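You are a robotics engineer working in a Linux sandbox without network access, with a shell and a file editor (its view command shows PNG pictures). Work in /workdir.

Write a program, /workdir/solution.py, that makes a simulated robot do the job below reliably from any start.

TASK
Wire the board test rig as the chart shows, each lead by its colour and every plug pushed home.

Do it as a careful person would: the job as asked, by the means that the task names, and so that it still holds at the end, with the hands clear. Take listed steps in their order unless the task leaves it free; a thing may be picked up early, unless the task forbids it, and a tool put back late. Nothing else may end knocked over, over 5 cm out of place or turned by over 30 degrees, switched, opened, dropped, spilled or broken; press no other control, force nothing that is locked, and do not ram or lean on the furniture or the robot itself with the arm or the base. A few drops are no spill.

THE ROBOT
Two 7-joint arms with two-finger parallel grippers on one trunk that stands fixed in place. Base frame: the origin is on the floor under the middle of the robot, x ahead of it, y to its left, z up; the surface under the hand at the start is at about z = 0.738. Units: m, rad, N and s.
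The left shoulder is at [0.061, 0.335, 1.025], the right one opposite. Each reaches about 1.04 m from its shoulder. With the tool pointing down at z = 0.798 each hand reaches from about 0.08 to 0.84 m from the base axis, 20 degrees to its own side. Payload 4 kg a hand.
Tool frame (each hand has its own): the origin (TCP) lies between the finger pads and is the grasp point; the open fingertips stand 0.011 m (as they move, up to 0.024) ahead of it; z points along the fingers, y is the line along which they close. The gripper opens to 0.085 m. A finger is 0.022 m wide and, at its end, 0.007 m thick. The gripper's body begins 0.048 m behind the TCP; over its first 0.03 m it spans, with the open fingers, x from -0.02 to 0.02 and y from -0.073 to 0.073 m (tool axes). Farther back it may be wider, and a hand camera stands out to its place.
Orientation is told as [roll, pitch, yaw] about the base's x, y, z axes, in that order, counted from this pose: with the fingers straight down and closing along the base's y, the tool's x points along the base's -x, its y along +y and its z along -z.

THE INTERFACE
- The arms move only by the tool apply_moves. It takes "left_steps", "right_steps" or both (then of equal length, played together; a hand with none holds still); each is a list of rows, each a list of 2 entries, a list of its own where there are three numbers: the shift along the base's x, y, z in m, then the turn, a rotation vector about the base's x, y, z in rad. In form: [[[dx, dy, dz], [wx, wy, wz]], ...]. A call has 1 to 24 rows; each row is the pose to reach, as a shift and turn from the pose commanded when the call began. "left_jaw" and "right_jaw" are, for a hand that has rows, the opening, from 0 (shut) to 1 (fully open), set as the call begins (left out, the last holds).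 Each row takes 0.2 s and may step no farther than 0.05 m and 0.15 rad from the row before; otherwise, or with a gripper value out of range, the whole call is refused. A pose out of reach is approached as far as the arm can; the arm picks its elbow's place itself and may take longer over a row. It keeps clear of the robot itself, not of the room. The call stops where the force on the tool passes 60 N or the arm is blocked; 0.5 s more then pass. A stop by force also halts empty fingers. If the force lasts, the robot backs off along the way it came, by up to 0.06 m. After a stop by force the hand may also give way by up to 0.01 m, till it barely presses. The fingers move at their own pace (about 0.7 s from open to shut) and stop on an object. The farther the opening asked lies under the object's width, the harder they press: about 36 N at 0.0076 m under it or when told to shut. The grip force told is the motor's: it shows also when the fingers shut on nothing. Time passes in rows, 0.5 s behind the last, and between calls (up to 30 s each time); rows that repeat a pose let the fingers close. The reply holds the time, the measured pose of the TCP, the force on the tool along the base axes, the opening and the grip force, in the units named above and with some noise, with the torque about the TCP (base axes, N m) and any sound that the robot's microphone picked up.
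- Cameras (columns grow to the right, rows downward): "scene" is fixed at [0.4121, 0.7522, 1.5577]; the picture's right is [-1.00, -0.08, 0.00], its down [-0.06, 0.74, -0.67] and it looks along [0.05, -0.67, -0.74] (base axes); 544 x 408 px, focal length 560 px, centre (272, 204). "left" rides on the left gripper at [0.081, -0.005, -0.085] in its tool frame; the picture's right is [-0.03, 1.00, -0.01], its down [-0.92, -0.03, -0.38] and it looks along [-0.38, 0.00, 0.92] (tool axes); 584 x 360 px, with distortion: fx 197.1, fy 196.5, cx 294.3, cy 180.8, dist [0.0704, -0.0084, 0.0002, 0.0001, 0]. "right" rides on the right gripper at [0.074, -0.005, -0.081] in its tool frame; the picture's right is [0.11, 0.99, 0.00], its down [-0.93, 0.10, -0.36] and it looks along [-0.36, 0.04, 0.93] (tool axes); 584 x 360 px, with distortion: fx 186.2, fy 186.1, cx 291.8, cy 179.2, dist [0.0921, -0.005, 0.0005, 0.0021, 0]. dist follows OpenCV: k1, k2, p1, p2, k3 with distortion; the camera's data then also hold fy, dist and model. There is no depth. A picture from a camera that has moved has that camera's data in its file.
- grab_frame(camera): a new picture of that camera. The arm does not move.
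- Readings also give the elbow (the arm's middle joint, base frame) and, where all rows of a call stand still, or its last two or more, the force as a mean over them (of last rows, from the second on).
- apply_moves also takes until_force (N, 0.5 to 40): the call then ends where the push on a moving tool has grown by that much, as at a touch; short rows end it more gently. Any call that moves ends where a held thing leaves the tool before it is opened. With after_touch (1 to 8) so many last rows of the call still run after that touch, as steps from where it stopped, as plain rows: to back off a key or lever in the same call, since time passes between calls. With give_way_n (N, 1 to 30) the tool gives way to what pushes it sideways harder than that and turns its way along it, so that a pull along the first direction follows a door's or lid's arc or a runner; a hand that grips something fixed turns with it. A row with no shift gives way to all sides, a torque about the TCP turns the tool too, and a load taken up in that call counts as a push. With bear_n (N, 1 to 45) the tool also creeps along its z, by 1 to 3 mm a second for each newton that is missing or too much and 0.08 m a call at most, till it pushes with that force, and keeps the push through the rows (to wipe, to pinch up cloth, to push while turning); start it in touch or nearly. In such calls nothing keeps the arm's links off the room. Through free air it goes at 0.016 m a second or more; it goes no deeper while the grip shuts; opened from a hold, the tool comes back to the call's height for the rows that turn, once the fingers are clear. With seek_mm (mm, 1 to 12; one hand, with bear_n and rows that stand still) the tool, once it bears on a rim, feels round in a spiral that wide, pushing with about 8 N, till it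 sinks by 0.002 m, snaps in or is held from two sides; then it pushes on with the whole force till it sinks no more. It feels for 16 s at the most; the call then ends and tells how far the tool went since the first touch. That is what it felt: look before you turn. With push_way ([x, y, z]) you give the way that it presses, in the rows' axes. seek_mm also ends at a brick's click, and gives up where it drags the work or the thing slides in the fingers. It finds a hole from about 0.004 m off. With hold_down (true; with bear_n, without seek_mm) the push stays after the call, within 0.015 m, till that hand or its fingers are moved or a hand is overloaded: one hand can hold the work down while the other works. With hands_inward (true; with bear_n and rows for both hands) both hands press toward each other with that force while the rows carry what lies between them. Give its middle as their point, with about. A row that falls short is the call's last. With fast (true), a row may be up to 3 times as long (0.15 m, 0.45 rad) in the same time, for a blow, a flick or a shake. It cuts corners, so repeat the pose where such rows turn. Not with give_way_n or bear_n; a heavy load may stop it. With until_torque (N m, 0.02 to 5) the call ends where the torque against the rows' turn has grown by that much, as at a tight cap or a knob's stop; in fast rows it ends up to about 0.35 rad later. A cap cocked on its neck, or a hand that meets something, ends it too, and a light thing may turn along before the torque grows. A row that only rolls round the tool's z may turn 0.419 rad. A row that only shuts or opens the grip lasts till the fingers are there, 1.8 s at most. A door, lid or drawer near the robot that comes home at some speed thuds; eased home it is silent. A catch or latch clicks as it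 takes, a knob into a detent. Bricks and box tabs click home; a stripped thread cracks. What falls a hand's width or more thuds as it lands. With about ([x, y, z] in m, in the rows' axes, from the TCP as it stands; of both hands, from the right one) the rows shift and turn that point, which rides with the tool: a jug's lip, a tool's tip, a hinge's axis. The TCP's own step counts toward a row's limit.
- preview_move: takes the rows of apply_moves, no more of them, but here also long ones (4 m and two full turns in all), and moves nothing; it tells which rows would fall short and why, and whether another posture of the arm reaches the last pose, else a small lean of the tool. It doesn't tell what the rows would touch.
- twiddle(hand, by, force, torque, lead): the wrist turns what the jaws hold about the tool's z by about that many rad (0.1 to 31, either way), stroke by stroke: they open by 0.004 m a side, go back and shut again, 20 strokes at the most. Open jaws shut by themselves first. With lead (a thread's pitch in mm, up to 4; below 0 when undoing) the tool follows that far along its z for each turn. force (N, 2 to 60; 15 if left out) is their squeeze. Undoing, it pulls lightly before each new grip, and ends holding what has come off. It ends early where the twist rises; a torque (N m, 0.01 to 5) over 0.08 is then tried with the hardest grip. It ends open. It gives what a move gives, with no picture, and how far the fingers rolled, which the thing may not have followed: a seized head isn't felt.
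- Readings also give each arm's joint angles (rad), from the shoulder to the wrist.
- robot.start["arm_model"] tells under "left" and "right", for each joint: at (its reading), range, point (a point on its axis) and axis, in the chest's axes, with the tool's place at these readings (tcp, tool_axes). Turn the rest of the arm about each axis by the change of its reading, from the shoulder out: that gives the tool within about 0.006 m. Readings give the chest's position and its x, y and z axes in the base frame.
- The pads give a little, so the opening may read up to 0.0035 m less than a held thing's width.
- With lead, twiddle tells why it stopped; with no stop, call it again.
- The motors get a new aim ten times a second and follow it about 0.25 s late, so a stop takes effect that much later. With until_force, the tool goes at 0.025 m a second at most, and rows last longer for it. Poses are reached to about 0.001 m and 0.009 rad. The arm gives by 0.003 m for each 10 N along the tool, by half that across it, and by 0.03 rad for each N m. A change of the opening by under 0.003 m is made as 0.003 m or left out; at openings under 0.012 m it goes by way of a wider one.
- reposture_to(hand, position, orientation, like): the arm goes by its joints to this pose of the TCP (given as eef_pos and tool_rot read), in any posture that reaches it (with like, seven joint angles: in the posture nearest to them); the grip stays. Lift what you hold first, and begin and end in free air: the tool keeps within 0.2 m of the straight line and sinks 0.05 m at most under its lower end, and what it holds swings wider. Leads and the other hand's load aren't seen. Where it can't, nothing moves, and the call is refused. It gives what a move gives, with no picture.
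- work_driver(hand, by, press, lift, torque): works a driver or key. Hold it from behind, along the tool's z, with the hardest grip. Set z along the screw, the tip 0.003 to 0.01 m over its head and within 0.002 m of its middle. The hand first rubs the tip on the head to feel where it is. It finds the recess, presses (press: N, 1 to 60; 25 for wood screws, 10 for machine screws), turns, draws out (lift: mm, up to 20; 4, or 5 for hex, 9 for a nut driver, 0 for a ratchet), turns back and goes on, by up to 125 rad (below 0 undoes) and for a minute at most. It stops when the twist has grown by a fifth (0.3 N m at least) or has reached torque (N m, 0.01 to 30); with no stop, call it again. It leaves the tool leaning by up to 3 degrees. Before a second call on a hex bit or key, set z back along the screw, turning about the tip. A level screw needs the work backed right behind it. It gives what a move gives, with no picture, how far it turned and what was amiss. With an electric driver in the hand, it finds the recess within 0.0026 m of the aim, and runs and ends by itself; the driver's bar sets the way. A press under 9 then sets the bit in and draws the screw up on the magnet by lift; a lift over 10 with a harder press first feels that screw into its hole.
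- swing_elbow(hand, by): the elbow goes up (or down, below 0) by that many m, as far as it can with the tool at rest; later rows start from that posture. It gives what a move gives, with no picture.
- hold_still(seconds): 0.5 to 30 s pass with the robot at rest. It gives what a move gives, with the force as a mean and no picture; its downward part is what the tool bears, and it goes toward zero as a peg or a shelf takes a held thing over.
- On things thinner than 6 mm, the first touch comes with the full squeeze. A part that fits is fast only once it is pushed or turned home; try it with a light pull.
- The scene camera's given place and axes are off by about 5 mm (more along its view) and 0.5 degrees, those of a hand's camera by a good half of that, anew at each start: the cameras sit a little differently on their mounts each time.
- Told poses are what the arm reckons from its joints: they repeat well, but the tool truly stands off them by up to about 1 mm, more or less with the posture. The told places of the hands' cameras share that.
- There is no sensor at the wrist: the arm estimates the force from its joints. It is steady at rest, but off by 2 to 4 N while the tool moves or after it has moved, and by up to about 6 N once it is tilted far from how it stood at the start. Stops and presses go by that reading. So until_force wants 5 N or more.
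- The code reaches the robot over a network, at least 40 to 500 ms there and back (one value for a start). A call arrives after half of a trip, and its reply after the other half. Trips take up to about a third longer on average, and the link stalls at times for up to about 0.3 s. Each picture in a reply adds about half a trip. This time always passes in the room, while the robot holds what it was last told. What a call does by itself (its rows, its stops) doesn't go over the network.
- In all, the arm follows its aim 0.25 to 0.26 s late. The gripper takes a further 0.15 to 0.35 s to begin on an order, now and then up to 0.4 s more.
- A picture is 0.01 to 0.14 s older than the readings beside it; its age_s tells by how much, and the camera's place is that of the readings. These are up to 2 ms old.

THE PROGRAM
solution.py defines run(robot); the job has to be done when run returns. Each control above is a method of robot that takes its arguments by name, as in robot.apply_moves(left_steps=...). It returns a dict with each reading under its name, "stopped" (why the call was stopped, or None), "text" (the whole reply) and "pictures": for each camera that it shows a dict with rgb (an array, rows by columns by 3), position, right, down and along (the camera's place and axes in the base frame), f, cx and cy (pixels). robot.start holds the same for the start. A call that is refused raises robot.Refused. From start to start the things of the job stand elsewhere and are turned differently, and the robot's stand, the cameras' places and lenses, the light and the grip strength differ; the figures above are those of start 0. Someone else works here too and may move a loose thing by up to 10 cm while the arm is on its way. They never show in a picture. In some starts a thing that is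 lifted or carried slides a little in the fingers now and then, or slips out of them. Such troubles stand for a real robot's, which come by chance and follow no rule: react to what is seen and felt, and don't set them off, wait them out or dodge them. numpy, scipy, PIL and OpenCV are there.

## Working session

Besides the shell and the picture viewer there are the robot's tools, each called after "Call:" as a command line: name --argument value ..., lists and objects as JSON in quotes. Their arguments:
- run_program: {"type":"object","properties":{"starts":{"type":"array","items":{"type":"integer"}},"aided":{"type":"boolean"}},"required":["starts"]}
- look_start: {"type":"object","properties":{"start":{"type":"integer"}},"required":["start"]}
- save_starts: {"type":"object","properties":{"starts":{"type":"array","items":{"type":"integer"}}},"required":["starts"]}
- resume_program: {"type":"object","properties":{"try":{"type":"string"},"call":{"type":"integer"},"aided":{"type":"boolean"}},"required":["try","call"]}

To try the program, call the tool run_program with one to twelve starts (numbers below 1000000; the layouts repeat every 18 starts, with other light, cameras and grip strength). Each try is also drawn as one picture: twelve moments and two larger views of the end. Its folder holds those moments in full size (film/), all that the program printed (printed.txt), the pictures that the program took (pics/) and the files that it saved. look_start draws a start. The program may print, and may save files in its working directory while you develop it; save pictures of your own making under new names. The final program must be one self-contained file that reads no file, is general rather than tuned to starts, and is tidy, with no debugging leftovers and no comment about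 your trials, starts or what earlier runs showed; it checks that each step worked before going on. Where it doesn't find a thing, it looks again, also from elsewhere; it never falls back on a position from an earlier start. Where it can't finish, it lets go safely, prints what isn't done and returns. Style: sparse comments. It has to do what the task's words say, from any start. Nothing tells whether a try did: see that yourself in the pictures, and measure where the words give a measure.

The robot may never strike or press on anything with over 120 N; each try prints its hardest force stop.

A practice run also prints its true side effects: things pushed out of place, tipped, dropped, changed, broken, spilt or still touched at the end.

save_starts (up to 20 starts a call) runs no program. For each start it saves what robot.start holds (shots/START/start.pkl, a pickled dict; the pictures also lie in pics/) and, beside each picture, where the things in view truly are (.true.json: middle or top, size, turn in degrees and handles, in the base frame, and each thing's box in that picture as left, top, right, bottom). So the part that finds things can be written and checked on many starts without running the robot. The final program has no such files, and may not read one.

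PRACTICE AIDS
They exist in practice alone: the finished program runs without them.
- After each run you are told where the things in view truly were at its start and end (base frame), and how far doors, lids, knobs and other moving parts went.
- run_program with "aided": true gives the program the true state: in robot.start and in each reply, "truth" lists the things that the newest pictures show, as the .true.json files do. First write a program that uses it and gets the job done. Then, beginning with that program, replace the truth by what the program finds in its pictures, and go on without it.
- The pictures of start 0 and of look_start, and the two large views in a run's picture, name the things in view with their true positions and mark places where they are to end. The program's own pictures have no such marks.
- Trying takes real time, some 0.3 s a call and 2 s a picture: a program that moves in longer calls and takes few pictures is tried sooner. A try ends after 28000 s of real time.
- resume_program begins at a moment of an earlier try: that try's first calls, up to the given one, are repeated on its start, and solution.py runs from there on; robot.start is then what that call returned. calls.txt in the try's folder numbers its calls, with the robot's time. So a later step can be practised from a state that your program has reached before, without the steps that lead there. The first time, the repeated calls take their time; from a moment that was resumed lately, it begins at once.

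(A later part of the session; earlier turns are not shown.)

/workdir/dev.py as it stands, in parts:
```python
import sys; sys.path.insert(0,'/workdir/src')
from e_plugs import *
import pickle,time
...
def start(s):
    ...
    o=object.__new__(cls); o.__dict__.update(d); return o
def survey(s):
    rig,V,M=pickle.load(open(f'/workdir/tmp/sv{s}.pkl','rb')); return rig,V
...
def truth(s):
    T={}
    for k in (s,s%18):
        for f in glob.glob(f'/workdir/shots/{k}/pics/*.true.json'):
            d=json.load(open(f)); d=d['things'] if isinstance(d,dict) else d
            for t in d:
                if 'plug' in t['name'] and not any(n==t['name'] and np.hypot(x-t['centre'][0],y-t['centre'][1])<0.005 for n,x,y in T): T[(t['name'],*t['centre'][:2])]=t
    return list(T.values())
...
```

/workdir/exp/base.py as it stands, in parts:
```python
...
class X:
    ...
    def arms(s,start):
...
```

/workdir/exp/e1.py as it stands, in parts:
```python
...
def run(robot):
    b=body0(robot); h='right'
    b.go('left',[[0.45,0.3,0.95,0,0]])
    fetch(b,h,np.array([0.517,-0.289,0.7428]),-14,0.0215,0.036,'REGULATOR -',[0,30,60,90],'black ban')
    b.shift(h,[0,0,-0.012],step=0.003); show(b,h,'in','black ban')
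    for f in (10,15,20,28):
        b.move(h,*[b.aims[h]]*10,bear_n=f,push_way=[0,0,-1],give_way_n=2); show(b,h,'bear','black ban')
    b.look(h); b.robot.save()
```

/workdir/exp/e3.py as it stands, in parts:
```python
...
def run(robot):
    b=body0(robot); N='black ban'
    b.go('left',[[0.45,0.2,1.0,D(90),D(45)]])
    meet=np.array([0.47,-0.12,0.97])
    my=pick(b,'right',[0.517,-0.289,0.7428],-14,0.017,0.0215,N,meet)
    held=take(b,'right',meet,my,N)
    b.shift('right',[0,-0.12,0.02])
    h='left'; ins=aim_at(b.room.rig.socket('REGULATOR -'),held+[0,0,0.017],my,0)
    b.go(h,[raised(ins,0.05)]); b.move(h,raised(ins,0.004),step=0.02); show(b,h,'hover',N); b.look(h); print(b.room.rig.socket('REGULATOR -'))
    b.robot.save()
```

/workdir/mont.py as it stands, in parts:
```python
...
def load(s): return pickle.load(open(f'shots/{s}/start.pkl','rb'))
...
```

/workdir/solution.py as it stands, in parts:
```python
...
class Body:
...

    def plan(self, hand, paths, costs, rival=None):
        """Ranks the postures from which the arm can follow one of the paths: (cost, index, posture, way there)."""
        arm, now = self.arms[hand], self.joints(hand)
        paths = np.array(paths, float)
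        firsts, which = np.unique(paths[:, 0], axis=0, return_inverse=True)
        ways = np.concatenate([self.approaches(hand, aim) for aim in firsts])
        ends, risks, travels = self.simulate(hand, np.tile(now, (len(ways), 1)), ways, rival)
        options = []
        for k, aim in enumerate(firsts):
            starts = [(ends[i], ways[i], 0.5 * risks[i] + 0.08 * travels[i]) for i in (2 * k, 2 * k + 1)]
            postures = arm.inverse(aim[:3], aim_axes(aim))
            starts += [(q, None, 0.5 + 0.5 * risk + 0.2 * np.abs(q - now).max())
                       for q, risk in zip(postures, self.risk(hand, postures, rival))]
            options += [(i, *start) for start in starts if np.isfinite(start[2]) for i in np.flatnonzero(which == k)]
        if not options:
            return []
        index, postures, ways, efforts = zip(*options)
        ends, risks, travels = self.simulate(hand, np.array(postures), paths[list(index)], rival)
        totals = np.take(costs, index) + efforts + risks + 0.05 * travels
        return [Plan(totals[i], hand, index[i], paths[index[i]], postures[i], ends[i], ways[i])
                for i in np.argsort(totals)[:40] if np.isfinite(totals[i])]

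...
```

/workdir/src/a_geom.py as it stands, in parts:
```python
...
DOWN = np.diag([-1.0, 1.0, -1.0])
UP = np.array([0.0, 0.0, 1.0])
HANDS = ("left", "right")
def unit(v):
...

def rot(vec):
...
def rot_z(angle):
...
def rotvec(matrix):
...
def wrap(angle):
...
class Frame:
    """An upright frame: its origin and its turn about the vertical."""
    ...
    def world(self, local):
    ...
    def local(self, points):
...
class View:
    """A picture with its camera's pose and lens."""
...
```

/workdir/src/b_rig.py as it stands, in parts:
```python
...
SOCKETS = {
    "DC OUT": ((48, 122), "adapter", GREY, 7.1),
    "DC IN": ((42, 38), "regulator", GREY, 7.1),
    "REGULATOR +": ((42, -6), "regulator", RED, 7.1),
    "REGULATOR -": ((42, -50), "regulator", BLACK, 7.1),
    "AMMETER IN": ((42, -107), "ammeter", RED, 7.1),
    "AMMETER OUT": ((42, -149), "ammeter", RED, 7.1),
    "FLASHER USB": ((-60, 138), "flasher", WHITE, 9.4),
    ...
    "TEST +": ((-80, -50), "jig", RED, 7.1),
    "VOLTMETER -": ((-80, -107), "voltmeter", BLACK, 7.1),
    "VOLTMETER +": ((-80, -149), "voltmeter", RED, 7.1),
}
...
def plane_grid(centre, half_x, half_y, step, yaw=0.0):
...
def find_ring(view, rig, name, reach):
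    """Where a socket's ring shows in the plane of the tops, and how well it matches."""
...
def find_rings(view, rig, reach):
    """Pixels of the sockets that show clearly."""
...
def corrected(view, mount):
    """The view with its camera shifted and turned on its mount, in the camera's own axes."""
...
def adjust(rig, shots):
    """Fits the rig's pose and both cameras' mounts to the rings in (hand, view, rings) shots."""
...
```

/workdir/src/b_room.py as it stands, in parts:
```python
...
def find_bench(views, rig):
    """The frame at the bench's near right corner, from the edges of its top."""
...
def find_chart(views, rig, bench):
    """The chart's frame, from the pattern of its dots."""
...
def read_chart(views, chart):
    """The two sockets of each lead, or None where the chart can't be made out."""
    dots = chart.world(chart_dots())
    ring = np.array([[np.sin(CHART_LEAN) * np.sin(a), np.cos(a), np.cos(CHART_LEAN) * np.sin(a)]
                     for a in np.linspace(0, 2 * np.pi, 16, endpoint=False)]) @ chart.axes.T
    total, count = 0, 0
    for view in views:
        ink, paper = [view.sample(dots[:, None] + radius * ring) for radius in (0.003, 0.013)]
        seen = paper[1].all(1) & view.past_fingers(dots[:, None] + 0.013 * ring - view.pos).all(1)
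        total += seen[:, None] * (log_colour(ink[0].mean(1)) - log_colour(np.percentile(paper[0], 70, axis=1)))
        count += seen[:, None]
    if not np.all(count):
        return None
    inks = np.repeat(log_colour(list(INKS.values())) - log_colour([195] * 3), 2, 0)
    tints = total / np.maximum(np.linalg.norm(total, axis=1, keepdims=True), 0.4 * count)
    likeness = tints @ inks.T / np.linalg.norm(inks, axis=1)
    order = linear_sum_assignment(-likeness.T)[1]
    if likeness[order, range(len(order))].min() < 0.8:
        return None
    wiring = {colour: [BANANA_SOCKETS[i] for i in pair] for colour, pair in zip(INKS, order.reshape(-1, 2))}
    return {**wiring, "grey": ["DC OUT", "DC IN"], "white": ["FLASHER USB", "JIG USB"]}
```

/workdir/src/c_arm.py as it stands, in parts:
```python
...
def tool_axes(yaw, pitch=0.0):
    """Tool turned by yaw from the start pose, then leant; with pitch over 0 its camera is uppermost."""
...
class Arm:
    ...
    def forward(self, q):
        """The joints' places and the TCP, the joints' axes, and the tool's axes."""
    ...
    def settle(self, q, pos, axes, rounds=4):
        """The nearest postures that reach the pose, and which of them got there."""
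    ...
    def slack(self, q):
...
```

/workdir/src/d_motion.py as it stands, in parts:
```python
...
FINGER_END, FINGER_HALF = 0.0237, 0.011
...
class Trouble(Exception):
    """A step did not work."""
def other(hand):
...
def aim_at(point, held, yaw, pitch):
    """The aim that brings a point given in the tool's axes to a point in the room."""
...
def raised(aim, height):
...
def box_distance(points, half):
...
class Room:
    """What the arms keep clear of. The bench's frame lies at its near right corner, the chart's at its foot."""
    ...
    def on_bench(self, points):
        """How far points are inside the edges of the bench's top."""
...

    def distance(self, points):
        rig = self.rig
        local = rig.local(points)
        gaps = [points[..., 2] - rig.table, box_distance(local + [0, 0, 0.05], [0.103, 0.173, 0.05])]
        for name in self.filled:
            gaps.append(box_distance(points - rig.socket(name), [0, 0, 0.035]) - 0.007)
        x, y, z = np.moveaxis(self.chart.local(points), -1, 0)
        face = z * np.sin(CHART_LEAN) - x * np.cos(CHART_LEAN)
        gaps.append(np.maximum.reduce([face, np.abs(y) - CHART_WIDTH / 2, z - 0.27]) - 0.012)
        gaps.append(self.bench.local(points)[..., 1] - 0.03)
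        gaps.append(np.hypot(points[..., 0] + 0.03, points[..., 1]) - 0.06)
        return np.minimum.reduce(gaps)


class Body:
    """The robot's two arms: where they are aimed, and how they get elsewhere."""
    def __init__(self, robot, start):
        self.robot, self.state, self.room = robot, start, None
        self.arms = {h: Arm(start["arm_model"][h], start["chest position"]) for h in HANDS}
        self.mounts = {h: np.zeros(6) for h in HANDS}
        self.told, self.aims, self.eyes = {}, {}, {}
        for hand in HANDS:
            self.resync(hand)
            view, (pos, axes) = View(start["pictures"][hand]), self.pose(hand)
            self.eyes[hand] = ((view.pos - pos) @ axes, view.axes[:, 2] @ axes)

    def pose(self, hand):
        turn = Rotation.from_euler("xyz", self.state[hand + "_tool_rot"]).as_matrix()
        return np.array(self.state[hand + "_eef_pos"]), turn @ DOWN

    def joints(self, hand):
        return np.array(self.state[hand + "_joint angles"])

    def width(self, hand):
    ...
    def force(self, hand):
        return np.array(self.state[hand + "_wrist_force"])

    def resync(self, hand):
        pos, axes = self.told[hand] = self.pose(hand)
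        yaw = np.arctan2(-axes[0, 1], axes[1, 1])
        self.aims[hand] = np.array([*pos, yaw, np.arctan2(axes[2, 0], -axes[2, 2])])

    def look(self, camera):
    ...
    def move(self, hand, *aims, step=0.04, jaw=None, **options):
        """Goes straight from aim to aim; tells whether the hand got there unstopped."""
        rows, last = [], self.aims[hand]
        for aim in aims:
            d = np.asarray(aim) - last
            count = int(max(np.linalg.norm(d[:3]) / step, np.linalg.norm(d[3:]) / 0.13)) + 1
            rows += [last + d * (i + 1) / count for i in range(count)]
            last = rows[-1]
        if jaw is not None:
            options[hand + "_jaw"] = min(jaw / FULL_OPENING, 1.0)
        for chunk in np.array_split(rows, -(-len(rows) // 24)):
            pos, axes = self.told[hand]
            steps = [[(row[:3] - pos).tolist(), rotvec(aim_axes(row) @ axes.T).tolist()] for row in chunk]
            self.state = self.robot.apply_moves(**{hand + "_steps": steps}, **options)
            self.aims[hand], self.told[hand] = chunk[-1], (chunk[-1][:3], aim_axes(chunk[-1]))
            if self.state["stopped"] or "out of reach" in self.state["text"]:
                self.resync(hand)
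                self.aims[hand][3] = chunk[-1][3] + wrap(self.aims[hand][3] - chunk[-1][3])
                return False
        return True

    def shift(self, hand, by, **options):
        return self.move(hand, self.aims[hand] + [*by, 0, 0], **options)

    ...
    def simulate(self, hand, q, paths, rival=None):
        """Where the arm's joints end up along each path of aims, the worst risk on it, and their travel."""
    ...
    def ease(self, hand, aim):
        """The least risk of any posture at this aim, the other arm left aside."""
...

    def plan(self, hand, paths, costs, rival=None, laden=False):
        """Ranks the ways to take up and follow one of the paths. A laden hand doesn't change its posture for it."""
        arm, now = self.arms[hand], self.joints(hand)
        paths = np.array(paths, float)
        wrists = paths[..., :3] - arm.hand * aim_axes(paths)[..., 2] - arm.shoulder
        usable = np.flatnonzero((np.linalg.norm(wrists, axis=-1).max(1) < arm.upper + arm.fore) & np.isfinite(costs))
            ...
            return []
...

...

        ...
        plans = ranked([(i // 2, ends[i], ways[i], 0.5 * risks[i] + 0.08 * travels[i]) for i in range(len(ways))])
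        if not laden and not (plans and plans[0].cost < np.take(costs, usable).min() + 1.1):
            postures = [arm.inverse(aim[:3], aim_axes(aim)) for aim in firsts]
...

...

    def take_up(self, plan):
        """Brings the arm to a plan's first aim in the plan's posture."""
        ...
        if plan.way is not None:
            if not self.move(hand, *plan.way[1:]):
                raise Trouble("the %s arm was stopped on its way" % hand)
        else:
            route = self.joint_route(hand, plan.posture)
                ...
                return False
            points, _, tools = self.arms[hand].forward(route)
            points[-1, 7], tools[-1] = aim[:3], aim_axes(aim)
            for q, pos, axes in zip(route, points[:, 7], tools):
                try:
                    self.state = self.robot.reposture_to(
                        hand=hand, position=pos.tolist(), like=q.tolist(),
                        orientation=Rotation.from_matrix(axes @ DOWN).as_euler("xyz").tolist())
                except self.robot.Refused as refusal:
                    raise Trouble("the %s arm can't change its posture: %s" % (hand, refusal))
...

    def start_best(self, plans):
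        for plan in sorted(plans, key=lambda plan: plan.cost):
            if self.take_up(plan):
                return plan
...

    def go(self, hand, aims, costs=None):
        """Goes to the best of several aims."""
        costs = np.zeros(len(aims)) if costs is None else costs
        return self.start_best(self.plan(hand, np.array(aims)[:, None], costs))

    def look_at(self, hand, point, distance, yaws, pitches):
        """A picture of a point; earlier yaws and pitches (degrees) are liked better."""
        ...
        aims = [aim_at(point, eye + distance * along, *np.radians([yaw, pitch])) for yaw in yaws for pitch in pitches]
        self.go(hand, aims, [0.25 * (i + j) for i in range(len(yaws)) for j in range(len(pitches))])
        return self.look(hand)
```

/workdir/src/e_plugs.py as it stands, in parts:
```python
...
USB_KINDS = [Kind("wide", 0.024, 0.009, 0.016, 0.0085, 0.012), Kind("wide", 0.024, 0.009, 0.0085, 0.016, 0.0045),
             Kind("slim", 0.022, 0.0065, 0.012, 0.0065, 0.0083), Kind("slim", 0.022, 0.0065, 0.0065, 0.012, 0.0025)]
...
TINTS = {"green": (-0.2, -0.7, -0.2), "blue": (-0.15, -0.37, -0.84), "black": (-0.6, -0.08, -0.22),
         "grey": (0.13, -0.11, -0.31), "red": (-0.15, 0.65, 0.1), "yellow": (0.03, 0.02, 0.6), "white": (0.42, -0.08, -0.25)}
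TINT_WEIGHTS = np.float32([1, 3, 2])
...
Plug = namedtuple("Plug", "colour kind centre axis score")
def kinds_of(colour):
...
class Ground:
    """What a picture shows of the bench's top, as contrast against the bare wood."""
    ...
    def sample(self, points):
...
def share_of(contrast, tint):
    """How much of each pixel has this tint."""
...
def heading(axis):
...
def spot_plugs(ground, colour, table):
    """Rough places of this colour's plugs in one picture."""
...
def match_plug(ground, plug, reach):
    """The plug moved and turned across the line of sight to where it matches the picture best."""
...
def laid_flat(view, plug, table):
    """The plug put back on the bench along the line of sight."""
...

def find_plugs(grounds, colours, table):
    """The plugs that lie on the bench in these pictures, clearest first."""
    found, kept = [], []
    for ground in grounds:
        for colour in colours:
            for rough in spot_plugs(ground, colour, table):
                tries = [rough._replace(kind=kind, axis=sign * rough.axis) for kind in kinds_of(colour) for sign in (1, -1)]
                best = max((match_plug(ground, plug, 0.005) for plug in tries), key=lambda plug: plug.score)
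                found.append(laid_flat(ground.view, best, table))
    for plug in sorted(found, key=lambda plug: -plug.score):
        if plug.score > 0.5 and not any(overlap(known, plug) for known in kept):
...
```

```bash
cd /workdir && python3 - <<'E'
p='src/d_motion.py'; t=open(p).read()
t=t.replace('''            self.state = self.robot.apply_moves(**{hand + "_steps": steps}, **options)
''','''            self.note(self.robot.apply_moves(**{hand + "_steps": steps}, **options))
''')
t=t.replace('''                    self.state = self.robot.reposture_to(
                        hand=hand, position=pos.tolist(), like=q.tolist(),
                        orientation=Rotation.from_matrix(axes @ DOWN).as_euler("xyz").tolist())
''','''                    self.note(self.robot.reposture_to(
                        hand=hand, position=pos.tolist(), like=q.tolist(),
                        orientation=Rotation.from_matrix(axes @ DOWN).as_euler("xyz").tolist()))
''')
t=t.replace('''    def pose(self, hand):
''','''    def note(self, reply):
        self.state = reply
        self.heard += " " + str(reply.get("heard", ""))

    def pose(self, hand):
''')
t=t.replace("self.robot, self.state, self.room = robot, start, None","self.robot, self.state, self.room, self.heard = robot, start, None, \"\"")
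t=t.replace('''    def shift(self, hand, by, **options):
''','''    def travel(self, hand, *aims, **options):
        if not self.move(hand, *aims, **options):
            raise Trouble("the %s hand didn't get there: %s" % (hand, self.state["stopped"] or "out of reach"))

    def shift(self, hand, by, **options):
''')
t=t.replace('''            if not self.move(hand, *plan.way[1:]):
                raise Trouble("the %s arm was stopped on its way" % hand)
''','''            self.travel(hand, *plan.way[1:], jaw=jaw)
''')
t=t.replace("def take_up(self, plan):","def take_up(self, plan, jaw):").replace("def start_best(self, plans):","def start_best(self, plans, jaw=None):").replace("self.take_up(plan)","self.take_up(plan, jaw)")
t=t.replace('''            points, _, tools = self.arms[hand].forward(route)
''','''            self.grip(hand, jaw)
            points, _, tools = self.arms[hand].forward(route)
''')
t=t.replace('''    def go(self, hand, aims, costs=None):
        """Goes to the best of several aims."""
        costs = np.zeros(len(aims)) if costs is None else costs
        return self.start_best(self.plan(hand, np.array(aims)[:, None], costs))
''','''    def go(self, hand, aims, costs, jaw=None):
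        """Goes to the best of several aims."""
        return self.start_best(self.plan(hand, np.array(aims)[:, None], costs), jaw)

    def choose(self, hand, paths, costs):
        """The index of the best path that goes on from the present aim and posture."""
        paths = np.array([[self.aims[hand], *path] for path in paths])
        _, risks, travels = self.simulate(hand, np.tile(self.joints(hand), (len(paths), 1)), paths)
        totals = costs + risks + 0.05 * travels
        if not np.isfinite(totals.min()):
            raise Trouble("the %s arm finds no clear way on" % hand)
        return totals.argmin()
''')
t=t.replace('''    def plan(self, hand, paths, costs, rival=None, laden=False):
        """Ranks the ways to take up and follow one of the paths. A laden hand doesn't change its posture for it."""''','''    def plan(self, hand, paths, costs, rival=None):
        """Ranks the ways to take up and follow one of the paths, if need be in another posture."""''').replace("if not laden and not (plans","if not (plans")
t=t.replace("for j in range(len(pitches))])\n","for j in range(len(pitches))], jaw=0.02)\n")
t=t.replace('''            count = int(max(np.linalg.norm(d[:3]) / step, np.linalg.norm(d[3:]) / 0.13)) + 1
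''','''            count = int(max(np.linalg.norm(d[:3]) / step, np.linalg.norm(d[3:]) / 0.13)) + 1
''')
open(p,'w').write(t)
E
cat > src/f_survey.py <<'E'
from e_plugs import *

SIDES = {"left": 1, "right": -1}


def park(body, hand):
    """Takes a hand back toward its shoulder, out of the other's way."""
    yaw = body.aims[hand][3]
    places = [(0.3, 0.42), (0.3, 0.36), (0.38, 0.42), (0.3, 0.3), (0.38, 0.3)]
    aims = [[x, SIDES[hand] * y, body.room.rig.top + 0.26, turn, 0] for x, y in places for turn in (yaw, np.pi)]
    body.go(hand, aims, 0.1 * np.arange(len(aims)))


def settle_rig(rig, views):
    """The rig's pose and the cameras' mounts, from the rings in (hand, view) pairs."""
    mounts = {hand: np.zeros(6) for hand in HANDS}
    for reach in (0.016, 0.004):
        shots = [(hand, view, find_rings(corrected(view, mounts[hand]), rig, reach)) for hand, view in views]
        shots = [shot for shot in shots if len(shot[2]) >= 4]
        if any(sum(shot[0] == hand for shot in shots) < 2 for hand in HANDS):
            raise Trouble("the rig's sockets don't show")
        rig, mounts, _ = adjust(rig, shots)
    return rig, mounts


def sight_rig(body, start):
    """The rig's rough pose; the hands go up and apart if they hide it."""
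    views = [View(picture) for picture in start["pictures"].values()]
    for x, y, z in ((0.4, 0.25, 1.1), (0.3, 0.2, 1.12), (0.5, 0.3, 1.14), (0.5, 0.2, 1.1)):
        score, rig = max(map(spot_rig, views), key=lambda found: found[0])
        if score > 0.7:
            return rig
        for hand in sorted(HANDS, key=lambda hand: SIDES[hand] * body.aims[hand][1]):
            body.travel(hand, [x, SIDES[hand] * y, z, 0, 0])
        views = [body.look(camera) for camera in start["pictures"]]
    raise Trouble("the rig isn't in sight")


def survey(body, rig):
    """Measures rig, bench and chart, and calibrates the hands' cameras on the rig."""
    body.mounts = {hand: np.zeros(6) for hand in HANDS}
    body.room = Room(rig, Frame(0, -0.48, rig.table, 0), Frame(*rig.centre[:2] + [0.13, 0], rig.table, 0))
    views = []
    for hand in sorted(HANDS, key=lambda hand: abs(body.aims[hand][1] - rig.centre[1])):
        park(body, other(hand))
        for distance, yaws, pitches in ((0.25, [0, 20, 40], [-25, -10]), (0.22, [85, 60, 110], [15, 0, -15]),
                                        (0.2, [175, 150, 200], [25, 35]), (0.32, [175, 150, 200], [35, 45])):
            try:
                views.append((hand, body.look_at(hand, rig.centre, distance, yaws, pitches)))
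            except Trouble as trouble:
                print("Skipping a view of the rig:", trouble)
    rig, body.mounts = settle_rig(rig, views)
    body.room.rig = rig
    body.room.bench = find_bench([corrected(view, body.mounts[hand]) for hand, view in views], rig)
    for side, distance in ((-0.08, 0.3), (0.0, 0.36), (-0.14, 0.33)):
        middle = rig.centre + body.room.bench.axes @ [0.25, side, 0.07]
        view = body.look_at(hand, middle, distance, [180, 160, 200], [65, 55])
        chart = find_chart([view], rig, body.room.bench)
        wiring = read_chart([view], chart)
        if wiring:
            body.room.chart = chart
            park(body, hand)
            return wiring
    raise Trouble("the chart can't be read")
E
cat > src/g_hands.py <<'E'
from f_survey import *

HANG = 0.37  # from a held plug down to the tip of the lead's loose end
PINCH = 0.0085  # how much of a plug's body the picking hand holds
GIVING_YAW = {"left": 1.5 * np.pi, "right": 0.5 * np.pi}

# A plug in a hand: the front of its body in the tool's axes, and the tool's pitch at which its pin points down.
Hold = namedtuple("Hold", "hand kind nose lean")


def pinched(hand, kind):
    """Held from above by the front of its body, the pin on the camera's side."""
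    return Hold(hand, kind, np.array([PINCH - FINGER_HALF, 0, FINGER_END - kind.height / 2 + 0.0007]), -np.pi / 2)


def held_lengthwise(hand, kind, lean):
    """Held from behind by the rest of its body."""
    out = PINCH + 0.002 + kind.height / 2 * np.tan(lean)
    return Hold(hand, kind, np.array([-out * np.sin(lean), 0, FINGER_END + out * np.cos(lean)]), lean)


def nose_of(plug):
    return plug.centre + plug.axis * plug.kind.body / 2


def at_height(point, z):
    return np.array([point[0], point[1], z])


def both_ways(yaw, goal):
    turn = wrap(goal - yaw)
    return yaw + turn, yaw + turn - np.copysign(2 * np.pi, turn)


class Hands:
    """Picks plugs off the bench, passes them from hand to hand and pushes them home."""

    def __init__(self, body):
        self.body, self.room, self.hold = body, body.room, None

    def check_hold(self, hold):
        if abs(self.body.width(hold.hand) - hold.kind.width) > 0.0013:
            raise Trouble("the %s hand doesn't hold the plug as it should" % hold.hand)

    def follow(self, paths, costs):
        best = self.body.choose(self.hold.hand, paths, np.array(costs))
        self.body.travel(self.hold.hand, *paths[best])
        return best

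    def lifts(self, hold, grip, anchor):
        """Ways up from a grip: till the lead hangs free, or toward the socket that holds its other end."""
        rig = self.room.rig
        if anchor is None:
            aside = np.copysign(0.29, rig.local(grip[:3])[1])
            tops = [rig.centre + self.room.bench.axes @ [x, aside, HANG] for x in (0.02, -0.06)]
        else:
            tops = [at_height(anchor + share * (grip[:3] - anchor), rig.top + 0.15) for share in (0.6, 0.3)]
        return [[raised(grip, 0.06), aim_at(top, hold.nose, yaw, pitch)]
                for top in tops for yaw in both_ways(grip[3], GIVING_YAW[hold.hand]) for pitch in (0, -0.4)]

    def pick_plans(self, hand, plug, anchor):
        """Plans that begin with the camera straight over the plug's nose."""
        body, hold = self.body, pinched(hand, plug.kind)
        grip = aim_at(nose_of(plug), hold.nose, heading(plug.axis) + np.pi, 0)
        view = aim_at(nose_of(plug) + 0.14 * UP, body.eyes[hand][0], grip[3], 0)
        if self.room.from_board(view[:3]) < 0.06:
            view[2] = self.room.rig.top + 0.07
        paths = [[view, raised(grip, view[2] - grip[2]), grip, *lift] for lift in self.lifts(hold, grip, anchor)]
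        return body.plan(hand, paths, np.full(len(paths), max(-SIDES[hand] * self.room.rig.local(grip[:3])[1], 0) * 5))

    def pick(self, hand, plug, opening, anchor):
        body, hold = self.body, pinched(hand, plug.kind)
        now = body.aims[hand]
        grip = aim_at(nose_of(plug), hold.nose, both_ways(now[3], heading(plug.axis) + np.pi)[0], 0)
        paths = [[raised(grip, now[2] - grip[2]), grip, *lift] for lift in self.lifts(hold, grip, anchor)]
        path = paths[body.choose(hand, paths, 0.02 * np.arange(len(paths)))]
        body.travel(hand, path[0], raised(grip, 0.022), jaw=opening, step=0.03)
        body.travel(hand, grip, step=0.005)
        body.grip(hand, 0)
        kind = min(kinds_of(plug.colour), key=lambda kind: abs(kind.width - body.width(hand)))
        pos, axes = body.pose(hand)
        nose = (at_height(nose_of(plug), self.room.rig.table + kind.height / 2) - pos) @ axes
        hold = hold._replace(kind=kind, nose=nose * [1, 0, 1])
        self.check_hold(hold)
        self.hold = hold
        body.travel(hand, *path[2:], step=0.03)

    def lay_out(self, spots):
        """Sets the lead's hanging end down at one of the (cost, socket, place) spots; tells which."""
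        hold, rig = self.hold, self.room.rig
        now, paths, costs = self.body.aims[hold.hand], [], []
        for cost, socket, place in spots:
            inward = unit(at_height(rig.socket(socket) - place, 0))
            across = rig.local(now[:3])[1] * rig.local(place)[1] < 0.03
            high = rig.top + HANG + (0.06 if across else 0)
            for turn in (0, -0.5, 0.5):
                for pitch in (0, -0.5, -1.0) if hold.lean < 0 else (0, 0.5, 1.0):
                    yaw = now[3] + turn
                    top = place - 0.04 * rot_z(yaw)[:, 0]
                    points = [at_height(top, high), at_height(top, rig.table + HANG),
                              at_height(top + 0.12 * inward, rig.table + HANG - 0.12)]
                    paths.append([raised(now, 0.06 * across)] + [aim_at(point, hold.nose, yaw, pitch) for point in points])
                    costs.append(cost)
        return spots[self.follow(paths, costs) * len(spots) // len(paths)]

    def taking(self, hold, point, yaw, pitch):
        """The aims from which, and at which, a hand takes a plug that the other holds out at this pitch."""
        at = aim_at(point, hold.nose, yaw, pitch + np.pi / 2 + hold.lean)
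        return at - [*0.09 * tool_axes(yaw, pitch)[:, 0], 0, 0], at

    def deliveries(self, hold, yaw, socket, slack):
        """(cost, path) to the socket, such that the cord's slack comes down to one side of it."""
        rig = self.room.rig
        if hold.kind in USB_KINDS:
            slot = rig.yaw + np.pi / 2 * (hold.kind.width < hold.kind.height)
            yaws = [turn for flip in (0, np.pi) for turn in both_ways(yaw, slot + flip) if abs(turn - yaw) < 4]
        else:
            yaws = yaw + np.radians(np.arange(-120, 121, 30))
        tip = rig.socket(socket) + hold.kind.pin * UP
        return [(0.6 * (1 - share) - 0.4 * unit(slack) @ rot_z(turn)[:, 0],
                 [aim_at(point, hold.nose, turn, hold.lean) for point in (
                     tip + share * slack + 0.16 * UP, tip + share * slack + 0.06 * UP, tip + 0.05 * UP, rig.socket(socket))])
                for turn in yaws for share in (1, 0.4)]

    def hand_over(self, socket, slack, anchor):
        """Holds the plug out near its socket, where the other hand takes it from behind."""
        body, rig, giving = self.body, self.room.rig, self.hold
        giver, taker, now = giving.hand, other(giving.hand), self.body.aims[giving.hand]
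        holds = [held_lengthwise(taker, giving.kind, lean) for lean in (0, 0.22, 0.44)]
        goal = rig.socket(socket) if anchor is None else anchor
        facing = both_ways(now[3], GIVING_YAW[giver])[0]
        meets = [(at_height(goal + share * (now[:3] - goal) - [back, 0, 0], rig.top + 0.17), facing + turn, pitch)
                 for share in (1, 0.4) for back in (0, 0.08) for turn in (0, -0.5, 0.5) for pitch in (-0.8, -0.45)]
        point, yaw, pitch = meets[self.follow(
            [[aim_at(point, giving.nose, yaw, pitch)] for point, yaw, pitch in meets],
            [0.01 * i + max(body.ease(taker, aim) for aim in self.taking(holds[0], *meet)) for i, meet in enumerate(meets)])]
        self.check_hold(giving)
        pos, axes = body.pose(giver)
        options = [(hold, cost + 2 * hold.lean, [*self.taking(hold, pos + axes @ giving.nose, yaw, pitch), *path])
                   for hold in holds for cost, path in self.deliveries(hold, yaw, socket, slack)]
        holds, costs, paths = zip(*options)
        plan = body.start_best(body.plan(taker, paths, costs, rival=False), jaw=0.04)
        back, at = plan.path[:2]
        body.travel(taker, at + 0.2 * (back - at), step=0.02)
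        body.travel(taker, at, step=0.006)
        body.grip(taker, 0)
        try:
            self.check_hold(holds[plan.index])
        except Trouble:
            body.grip(taker, 0.04)
            body.travel(taker, back)
            raise
        body.grip(giver, 0.03)
        self.hold = holds[plan.index]
        body.shift(giver, -0.09 * axes[:, 2])
        self.check_hold(self.hold)
        park(body, giver)

    def insert(self, socket, slack):
        body, hold = self.body, self.hold
        hand = hold.hand
        costs, paths = zip(*self.deliveries(hold, body.aims[hand][3], socket, slack))
        *path, home = paths[body.choose(hand, paths, np.array(costs))]
        body.travel(hand, *path, raised(home, hold.kind.pin + 0.03))
        ring, score = find_ring(body.look(hand), self.room.rig, socket, 0.006)
        if score > 0.6:
            home = home + [*ring - self.room.rig.socket(socket), 0, 0]
        body.travel(hand, raised(home, hold.kind.pin + 0.004), step=0.01)
        if not self.push_home(home):
            body.shift(hand, (hold.kind.pin + 0.01) * UP, step=0.004)
            body.resync(hand)
            raise Trouble("the plug didn't go into " + socket)

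    def push_home(self, home):
        body, hand = self.body, self.hold.hand
        for options in ({"bear_n": 30, "seek_mm": 4}, {"bear_n": 40, "give_way_n": 2}, {"bear_n": 40, "seek_mm": 7}):
            body.move(hand, *[body.aims[hand]] * 4, push_way=[0, 0, -1], **options)
            body.resync(hand)
            if "snap" in str(body.state.get("heard")):
                return True
        return False

    def let_go(self, hand):
        self.hold = None
        self.body.grip(hand, self.body.width(hand) + 0.012)
        self.body.shift(hand, max(self.room.rig.top + 0.15 - self.body.aims[hand][2], 0) * UP, step=0.025)
        self.body.resync(hand)

    def put_down(self, places):
        """Lays what is held on the bench at one of the (cost, place) pairs."""
        hold, rig = self.hold, self.room.rig
        now, paths, costs = self.body.aims[hold.hand], [], []
        for cost, place in places:
            for turn in (0, -0.5, 0.5, -1.0, 1.0):
                for pitch in (0, -0.3) if hold.lean < 0 else (1.0, 0.7):
                    height = 0.009 + hold.kind.pin * np.cos(pitch - hold.lean)
                    low = aim_at(at_height(place, rig.table + height), hold.nose, now[3] + turn, pitch)
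                    paths.append([raised(now, max(rig.top + 0.15 - now[2], 0)), raised(low, 0.16), raised(low, 0.02), low])
                    costs.append(cost)
        self.follow(paths, costs)
        self.let_go(hold.hand)
E
python3 - <<'E'
p='/workdir/src/d_motion.py'; t=open(p).read()
t=t.replace('''    def distance(self, points):
''','''    def from_board(self, points):
        return box_distance(self.rig.local(points)[..., :2], BOARD_BOX[1, :2])

    def distance(self, points):
''')
t=t.replace('''        self.aims[hand] = np.array([*pos, yaw, np.arctan2(axes[2, 0], -axes[2, 2])])
''','''        last = self.aims[hand][3]
        self.aims[hand] = np.array([*pos, last + wrap(yaw - last), np.arctan2(axes[2, 0], -axes[2, 2])])
''')
t=t.replace('''                self.aims[hand][3] = chunk[-1][3] + wrap(self.aims[hand][3] - chunk[-1][3])
''','')
t=t.replace("self.told, self.aims, self.eyes = {}, {}, {}","self.told, self.aims, self.eyes = {}, {h: np.zeros(5) for h in HANDS}, {}")
open(p,'w').write(t)
p='/workdir/src/e_plugs.py'; t=open(p).read()
t=t.replace('''def find_plugs(grounds, colours, table):
    """The plugs that lie on the bench in these pictures, clearest first."""
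    found, kept = [], []
    for ground in grounds:
        for colour in colours:
            for rough in spot_plugs(ground, colour, table):
                tries = [rough._replace(kind=kind, axis=sign * rough.axis) for kind in kinds_of(colour) for sign in (1, -1)]
                best = max((match_plug(ground, plug, 0.005) for plug in tries), key=lambda plug: plug.score)
                found.append(laid_flat(ground.view, best, table))
''','''def refit(ground, plug, table, reach):
    tries = [laid_flat(ground.view, plug._replace(kind=kind, axis=sign * plug.axis), table)
             for kind in kinds_of(plug.colour) for sign in (1, -1)]
    return laid_flat(ground.view, max((match_plug(ground, one, reach) for one in tries), key=lambda one: one.score), table)


def clutter(ground, points, colours):
    """The share of a grid of points that is taken by things of these colours, and the share that is hidden."""
    contrast, seen = ground.sample(points)
    shares = [share_of(contrast, TINTS[colour] * TINT_WEIGHTS) for colour in colours]
    return np.mean(np.max(shares, 0) > 0.45), 1 - seen.mean()


def finger_room(ground, plug):
    """How crowded it is where the fingers come down beside a plug, and the best opening for them."""
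    options = []
    for play, cost in ((0.007, 0.0), (0.004, 0.02)):
        across = plug.kind.width / 2 + np.arange(0.0035, play + 0.008, 0.001)
        along = plug.kind.body / 2 + np.arange(-0.011, 0.016, 0.001)
        points = (plug.centre + along[:, None, None] * plug.axis
                  + np.concatenate([across, -across])[:, None] * np.cross(UP, plug.axis))
        taken, hidden = clutter(ground, points, TINTS)
        options.append((taken + 0.5 * hidden + cost, plug.kind.width + 2 * play))
    return min(options)


def find_plugs(ground, colours, table):
    """The plugs that lie on the bench in a picture, clearest first."""
    found = [refit(ground, rough, table, 0.005) for colour in colours for rough in spot_plugs(ground, colour, table)]
    kept = []
''')
open(p,'w').write(t)
E
cat > src/h_job.py <<'E'
from g_hands import *

# Leads whose loops can hang off the rig's edges come first.
ORDER = ["grey", "white", "green", "blue", "black", "red", "yellow"]
MOST_SETBACKS = 8


class Job:
    def __init__(self, body, wiring):
        self.body, self.room, self.hands, self.wiring = body, body.room, Hands(body), wiring
        self.sights, self.setbacks = {}, dict.fromkeys(wiring, 0)
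        self.colour, self.loose_end = None, None

    def free_sockets(self, colour):
        return [name for name in self.wiring[colour] if name not in self.room.filled]

    def open_leads(self):
        return [colour for colour in ORDER if self.free_sockets(colour) and self.setbacks[colour] < MOST_SETBACKS]

    def side_of(self, point):
        return "left" if self.room.rig.local(point)[1] > 0 else "right"

    def look_down(self, point, distance):
        hand = self.side_of(point)
        yaws = np.degrees(GIVING_YAW[hand] + self.room.bench.yaw) + np.array([0, 30, -30, 90, -90, 180])
        return Ground(self.body.look_at(hand, at_height(point, self.room.rig.table), distance, yaws, [18, 5]), self.room)

    def sight(self, side):
        """The bench on one side of the rig and the plugs on it, looked at anew once something has moved there."""
        if side not in self.sights:
            x, y = [(0.03, 0.33), (0.13, 0.28), (-0.05, 0.28), (0.05, 0.42)][sum(self.setbacks.values()) % 4]
            ground = self.look_down(self.room.rig.centre + self.room.bench.axes @ [x, SIDES[side] * y, 0], 0.29)
            self.sights[side] = ground, find_plugs(ground, self.open_leads(), self.room.rig.table)
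        return self.sights[side]

    def spots(self, sockets):
        """Free places on the bench for the lead's loose end, as (cost, socket, place)."""
        room, found = self.room, []
        for socket in sockets:
            for distance in (0.26, 0.21, 0.16):
                for turn in np.radians(np.arange(0, 360, 15)):
                    line = at_height(room.rig.socket(socket), room.rig.table) + np.outer(np.linspace(0, distance, 20), rot_z(turn)[:, 0])
                    place, over_rig = line[-1], distance * np.mean(room.from_board(line) < 0)
                    margin = min(room.on_bench(place), room.from_board(place) - 0.03, room.distance(place + 0.15 * UP) - 0.04,
                                 0.75 - np.linalg.norm((place - self.body.arms[self.side_of(place)].shoulder)[:2]))
                    if margin > 0.06:
                        found.append((12 * over_rig + 20 * max(0.11 - margin, 0) - 3 * distance, socket, place))
        others = [colour for colour in TINTS if colour != self.colour]
        for i, (cost, socket, place) in enumerate(found):
            taken, hidden = clutter(self.sight(self.side_of(place))[0], plane_grid(place, 0.05, 0.05, 0.002), others)
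            found[i] = cost + 25 * taken + 0.5 * hidden, socket, place
        if not found:
            raise Trouble("there is no room for the lead's loose end")
        return sorted(found, key=lambda spot: spot[0])[:10]

    def take(self, plug, anchor):
        """Looks at a plug from close by and picks it up."""
        plan = self.body.start_best([plan for hand in HANDS for plan in self.hands.pick_plans(hand, plug, anchor)], jaw=0.025)
        ground = Ground(self.body.look(plan.hand), self.room)
        plug = refit(ground, plug, self.room.rig.table, 0.008)
        if plug.score < 0.6:
            raise Trouble("the %s plug isn't where it seemed to be" % plug.colour)
        self.hands.pick(plan.hand, plug, finger_room(ground, plug)[1], anchor)

    def plug_in(self, socket, slack, anchor):
        self.hands.hand_over(socket, slack, anchor)
        hand = self.hands.hold.hand
        self.hands.insert(socket, slack)
        self.room.filled[socket] = self.colour
        self.hands.let_go(hand)
        park(self.body, hand)

    def begin_lead(self):
        options = [(plug.score - 2 * finger_room(ground, plug)[0] - 0.05 * (ORDER.index(plug.colour) + self.setbacks[plug.colour]), plug)
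                   for ground, plugs in map(self.sight, HANDS) for plug in plugs if plug.colour in self.open_leads() and plug.score > 0.65]
        self.colour = self.open_leads()[0]
        if not options:
            raise Trouble("no plug is in sight")
        plug = max(options, key=lambda option: option[0])[1]
        self.colour = plug.colour
        self.take(plug, None)
        sockets = self.wiring[plug.colour]
        sockets = {"wide": sockets[:1], "slim": sockets[1:]}.get(self.hands.hold.kind.name, sockets)
        _, socket, self.loose_end = self.hands.lay_out(self.spots(sockets))
        self.plug_in(socket, 0.06 * unit(at_height(self.loose_end - self.room.rig.socket(socket), 0)), None)
        self.sights.pop(self.side_of(plug.centre), None)

    def slack_side(self, first, second):
        """The side of the line between two sockets where a loop of cord covers the fewest empty ones."""
        rig = self.room.rig
        side = unit(np.cross(UP, second - first))
        empty = np.array([rig.socket(name) for name in SOCKETS if name not in self.room.filled]) - (first + second) / 2
        return min((side, -side), key=lambda way: np.exp(-np.linalg.norm(empty - 0.07 * way, axis=1) ** 2 / 0.08 ** 2).sum())

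    def finish_lead(self):
        rig, (socket,) = self.room.rig, self.free_sockets(self.colour)
        anchor, = [rig.socket(name) for name in self.wiring[self.colour] if name != socket]
        plugs = find_plugs(self.look_down(self.loose_end, 0.22), [self.colour], rig.table)
        if not plugs:
            raise Trouble("the %s lead's second plug isn't in sight" % self.colour)
        self.take(plugs[0], anchor)
        self.plug_in(socket, 0.1 * self.slack_side(anchor, rig.socket(socket)), anchor)

    def recover(self):
        """Frees the hands and takes them out of the way."""
        hold = self.hands.hold
        if hold and self.body.width(hold.hand) > 0.002:
            park(self.body, other(hold.hand))
            anchors = [name for name in self.wiring[self.colour] if name in self.room.filled]
            self.hands.put_down([(cost, place) for cost, _, place in self.spots(anchors or self.wiring[self.colour])])
            self.loose_end = self.body.aims[hold.hand][:3]
        for hand in HANDS:
            self.hands.let_go(hand)
        for hand in HANDS:
            park(self.body, hand)
        self.sights.clear()

    def work(self):
        while self.open_leads():
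            try:
                if self.colour in self.open_leads() and len(self.free_sockets(self.colour)) == 1:
                    self.finish_lead()
                else:
                    self.begin_lead()
            except Trouble as trouble:
                print("Setback with the %s lead: %s." % (self.colour, trouble))
                self.setbacks[self.colour] += 1
                self.recover()


def run(robot):
    body = Body(robot, robot.start)
    job = Job(body, survey(body, sight_rig(body, robot.start)))
    job.work()
    print("Not done:", [name for name in SOCKETS if name not in body.room.filled])
E
sed -i 's/^from e_plugs import \*/from h_job import */' dev.py; python3 -c "import dev"
```

```text
(no output)
```

```bash
cd /workdir && cat > mock.py <<'E'
import os; os.environ['OMP_NUM_THREADS']=os.environ['OPENBLAS_NUM_THREADS']='1'
from dev import *
import f_survey,g_hands,h_job,traceback
ROOMS=pickle.load(open('rooms.pkl','rb'))
WIRING={'grey':['DC OUT','DC IN'],'red':['REGULATOR +','AMMETER IN'],'black':['REGULATOR -','BAT -'],'yellow':['AMMETER OUT','BAT +'],'green':['TEST -','VOLTMETER -'],'blue':['TEST +','VOLTMETER +'],'white':['FLASHER USB','JIG USB']}
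def things(s):
    T=[]
    for k in (s%18,s%18+18):
        for f in glob.glob(f'/workdir/shots/{k}/pics/*.true.json'):
            d=json.load(open(f)); T+=d['things'] if isinstance(d,dict) else d
    return T
class Mock:
    class Refused(Exception): pass
    def __init__(s,k):
        s.start=start(k)[0]; s.b=Body(None,s.start); s.q={h:s.b.joints(h) for h in HANDS}; s.told=dict(s.b.told); s.w={h:0.085 for h in HANDS}; s.t=0; s.rep=0; s.gw=0.0096; s.n=0
    def reply(s,text=''):
        r={'stopped':None,'text':text,'clock':s.t}; s.n+=1
        for h in HANDS:
            P,_,R=s.b.arms[h].forward(s.q[h][None]); r[h+'_eef_pos']=P[0,7]; r[h+'_tool_rot']=Rotation.from_matrix(R[0]@DOWN).as_euler('xyz'); r[h+'_joint angles']=s.q[h]; r[h+'_width']=s.w[h]; r[h+'_wrist_force']=[0,0,0]
        return r
    def apply_moves(s,**k):
        text=''
        for h in HANDS:
            if h+'_jaw' in k: s.w[h]=k[h+'_jaw']*0.085 or s.gw; s.t+=0.5
            p0,R0=s.told[h]; last=np.zeros(3),np.eye(3)
            for d,w in k.get(h+'_steps',[]):
                assert np.linalg.norm(d-last[0])<0.05 and np.linalg.norm(rotvec(rot(w)@last[1].T))<0.15; last=np.array(d),rot(w)
                s.told[h]=p0+d,rot(w)@R0; q,ok=s.b.arms[h].settle(s.q[h][None],*s.told[h],6); s.t+=0.2
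                if not ok[0] or s.b.arms[h].slack(q)[0]<-0.01: text='out of reach'; s.told[h]=[x[0] for x in s.b.arms[h].forward(s.q[h][None])[::2]]; s.told[h][0]=s.told[h][0][7]; break
                s.q[h]=q[0]
        s.t+=0.8; r=s.reply(text)
        if 'bear_n' in k: r['heard']='snap'; s.t+=5
        return r
    def reposture_to(s,hand,position,like,orientation):
        s.told[hand]=np.array(position),Rotation.from_euler('xyz',orientation).as_matrix()@DOWN
        s.t+=np.abs(s.q[hand]-like).max()/0.33+1; s.rep+=1; s.q[hand]=s.b.arms[hand].settle(np.array([like]),*s.told[hand])[0][0]; return s.reply()
    def grab_frame(s,camera): s.t+=0.5; return s.start
def trial(k,seed=0):
    rng=np.random.default_rng(k+100*seed); m=Mock(k); rig,bench=ROOMS[k]; T=things(k)
    ch=[t for t in T if 'chart' in t['name']]
    chart=Frame(*bench.world([0.41,bench.local(rig.centre)[1],0])[:2],rig.table,bench.yaw+rng.uniform(-.2,.2))
    f_survey.spot_rig=lambda v:(1,rig); f_survey.settle_rig=lambda r,v:(rig,{h:np.zeros(6) for h in HANDS}); f_survey.find_bench=lambda *a:bench; f_survey.find_chart=lambda *a:chart; f_survey.read_chart=lambda *a:WIRING
    room=Room(rig,bench,chart); P={}
    for c in ORDER:
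        L=[t for t in T if t['name'].startswith(c) and 'lead' in t['name']]; P[c]=[]
        for t in truth(k):
            if t['name'].startswith(c) and L: P[c].append(Plug(c,kinds_of(c)[-1],at_height(t['centre'],rig.table+0.005),unit(at_height(np.subtract(t['centre'],L[0]['centre']),0)),0.9))
        while not P[c]:
            p=rig.world([rng.uniform(-.15,.2),rng.uniform(.25,.48)*(1 if c in('grey','red','yellow') else -1),-0.045])
            if room.on_bench(p)>0.12 and room.distance(p+0.1*UP)>0.09: P[c].append(Plug(c,kinds_of(c)[rng.integers(len(kinds_of(c)))],p,rot_z(rng.uniform(0,6.3))[:,0],0.9))
    body=Body(m,m.start); J=[]
    def fp(g,colours,table):
        j=J[0]
        if j.colour and len(j.free_sockets(j.colour))==1:
            kd=[x for x in kinds_of(j.colour) if x.name!={'FLASHER USB':'slim','JIG USB':'wide'}.get(j.free_sockets(j.colour)[0])]
            return [Plug(j.colour,kd[rng.integers(len(kd))],at_height(j.loose_end,rig.table+0.005),rot_z(rng.normal()*0.7)@unit(at_height(j.loose_end-rig.centre,0)),0.9)]
        return [p for c in colours for p in P[c]]
    def rf(g,p,*a): m.gw=p.kind.width; return p
    h_job.Ground=lambda *a:None; h_job.find_plugs=fp; h_job.refit=rf; h_job.finger_room=lambda g,p:(float(room.from_board(p.centre)<0.03)*.1,0.024); h_job.clutter=lambda *a:(rng.uniform(0,0.02),0); g_hands.find_ring=lambda v,r,n,reach:(r.socket(n),1)
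    t0=time.time()
    def rec(self):
        tb=traceback.extract_tb(sys.exc_info()[2]); print('   at',[f'{f.name}:{f.lineno}' for f in tb[1:]],body.aims); self.hands.hold=None
        self.room.filled[self.free_sockets(self.colour)[0]]=self.colour
        if self.loose_end is None: self.loose_end=rig.world([0,.3,0])
        for h in HANDS: self.hands.let_go(h)
        for h in HANDS: park(body,h)
    Job.recover=rec
    try:
        w=f_survey.survey(body,sight_rig(body,m.start)); ts=m.t; J.append(Job(body,w)); J[0].work()
        print(k,'survey %.0f s, all %.0f s, calls %d, repostures %d, cpu %.0f'%(ts,m.t,m.n,m.rep,time.time()-t0),[n[:3]+n[-3:] for n in body.room.filled][::2],flush=True)
    except Trouble as e:
        tb=traceback.extract_tb(sys.exc_info()[2]); print(k,'FAIL',e,[f'{f.name}:{f.lineno}' for f in tb[1:]],body.aims,flush=True)
if __name__=='__main__':
    for k in sys.argv[2:]: trial(int(k),int(sys.argv[1]))
E
sed -i 's/^def survey(s)/def sv(s)/' dev.py; (timeout 560 python3 mock.py 0 0 1 2 3 > tmp/m1.txt 2>&1 & timeout 560 python3 mock.py 0 4 5 6 7 > tmp/m2.txt 2>&1; wait); cat tmp/m1.txt tmp/m2.txt | cut -c1-330
```

```text
Setback with the white lead: the right arm finds no clear way on.
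   at ['begin_lead:84', 'lay_out:104', 'follow:46', 'choose:305'] {'left': array([0.6382, 0.2876, 0.9216, 4.4855, 0.3142]), 'right': array([ 0.4896, -0.2889,  1.1781,  1.5708,  0.    ])}
Setback with the yellow lead: the left arm finds no clear way on.
   at ['begin_lead:84', 'lay_out:104', 'follow:46', 'choose:305'] {'left': array([0.5421, 0.2993, 1.1776, 4.7124, 0.    ]), 'right': array([ 0.3   , -0.42  ,  1.048 ,  1.5708,  0.    ])}
0 survey 61 s, all 899 s, calls 327, repostures 41, cpu 19 ['DC OUT', 'FLAUSB', 'VOLR -', 'VOLR +', 'REGR -', 'AMM IN', 'AMMOUT']
Setback with the yellow lead: the left arm finds no clear way on.
   at ['begin_lead:84', 'lay_out:104', 'follow:46', 'choose:305'] {'left': array([ 0.5575,  0.3555,  1.1751,  4.7124, -0.4   ]), 'right': array([ 0.3   , -0.36  ,  1.048 ,  1.5708,  0.    ])}
1 survey 66 s, all 927 s, calls 330, repostures 28, cpu 18 ['DC OUT', 'JIGUSB', 'VOLR -', 'VOLR +', 'REGR -', 'AMM IN', 'AMMOUT']
Setback with the white lead: the right arm finds no clear way on.
   at ['begin_lead:84', 'lay_out:104', 'follow:46', 'choose:305'] {'left': array([0.5507, 0.3669, 0.9245, 4.852 , 0.3142]), 'right': array([ 0.5667, -0.2607,  1.1721,  1.5708, -0.4   ])}
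Setback with the red lead: the left arm finds no clear way on.
   at ['begin_lead:84', 'lay_out:104', 'follow:46', 'choose:305'] {'left': array([0.5652, 0.336 , 1.1776, 4.7124, 0.    ]), 'right': array([ 0.7569, -0.1921,  0.9254,  2.234 ,  0.3142])}
2 survey 71 s, all 886 s, calls 319, repostures 34, cpu 19 ['DC OUT', 'FLAUSB', 'VOLR -', 'VOLR +', 'REGR -', 'REGR +', 'AMMOUT']
Setback with the white lead: the right arm finds no clear way on.
   at ['begin_lead:84', 'lay_out:104', 'follow:46', 'choose:305'] {'left': array([0.709 , 0.3259, 0.928 , 4.5204, 0.3142]), 'right': array([ 0.5133, -0.2587,  1.174 ,  7.854 , -0.4   ])}
Setback with the red lead: the left arm finds no clear way on.
   at ['begin_lead:84', 'lay_out:104', 'follow:46', 'choose:305'] {'left': array([ 0.624 ,  0.33  ,  1.1751,  4.7124, -0.4   ]), 'right': array([ 0.7136, -0.2543,  0.9196,  1.9024,  0.3142])}
Setback with the yellow lead: the left arm finds no clear way on.
   at ['begin_lead:84', 'lay_out:104', 'follow:46', 'choose:305'] {'left': array([ 0.624 ,  0.33  ,  1.1751,  4.7124, -0.4   ]), 'right': array([ 0.3   , -0.36  ,  1.048 ,  1.5708,  0.    ])}
3 survey 53 s, all 863 s, calls 305, repostures 26, cpu 18 ['DC OUT', 'FLAUSB', 'VOLR -', 'VOLR +', 'BATT -', 'REGR +', 'AMMOUT']
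Setback with the yellow lead: the left arm finds no clear way on.
   at ['begin_lead:84', 'lay_out:104', 'follow:46', 'choose:305'] {'left': array([0.5315, 0.3871, 1.1776, 4.7124, 0.    ]), 'right': array([ 0.3   , -0.36  ,  1.048 ,  1.5708,  0.    ])}
4 survey 61 s, all 955 s, calls 343, repostures 37, cpu 20 ['DC OUT', 'JIGUSB', 'VOLR -', 'VOLR +', 'REGR -', 'AMM IN', 'AMMOUT']
Setback with the white lead: the right arm finds no clear way on.
   at ['begin_lead:84', 'lay_out:104', 'follow:46', 'choose:305'] {'left': array([0.4972, 0.3811, 0.919 , 4.8346, 0.3142]), 'right': array([ 0.4903, -0.2295,  1.1791,  1.5708,  0.    ])}
5 survey 60 s, all 895 s, calls 321, repostures 23, cpu 18 ['DC OUT', 'FLAUSB', 'VOLR -', 'VOLR +', 'REGR -', 'AMM IN', 'AMMOUT']
Setback with the white lead: the right arm finds no clear way on.
   at ['begin_lead:84', 'lay_out:104', 'follow:46', 'choose:305'] {'left': array([0.4909, 0.3358, 0.9211, 4.7473, 0.3142]), 'right': array([ 0.4979, -0.2571,  1.1764,  1.5708,  0.    ])}
Setback with the red lead: no arm can get there.
   at ['begin_lead:81', 'take:58', 'start_best:293'] {'left': array([0.3   , 0.42  , 1.048 , 3.1416, 0.    ]), 'right': array([ 0.619 , -0.2365,  0.9216,  1.6057,  0.3142])}
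6 survey 66 s, all 831 s, calls 313, repostures 31, cpu 18 ['DC OUT', 'FLAUSB', 'VOLR -', 'VOLR +', 'REGR -', 'REGR +', 'AMMOUT']
Setback with the white lead: no arm can get there.
   at ['finish_lead:102', 'plug_in:66', 'hand_over:142', 'start_best:293'] {'left': array([ 0.3356,  0.326 ,  0.9757,  4.7124, -0.45  ]), 'right': array([ 0.3  , -0.36 ,  1.048,  7.854,  0.   ])}
Setback with the red lead: the left arm finds no clear way on.
   at ['begin_lead:84', 'lay_out:104', 'follow:46', 'choose:305'] {'left': array([ 0.447 ,  0.45  ,  1.1751,  4.7124, -0.4   ]), 'right': array([ 0.6417, -0.1054,  0.9219,  1.693 ,  0.3142])}
7 survey 61 s, all 904 s, calls 326, repostures 25, cpu 18 ['DC OUT', 'JIGUSB', 'VOLR -', 'VOLR +', 'REGR -', 'REGR +', 'AMMOUT']
```

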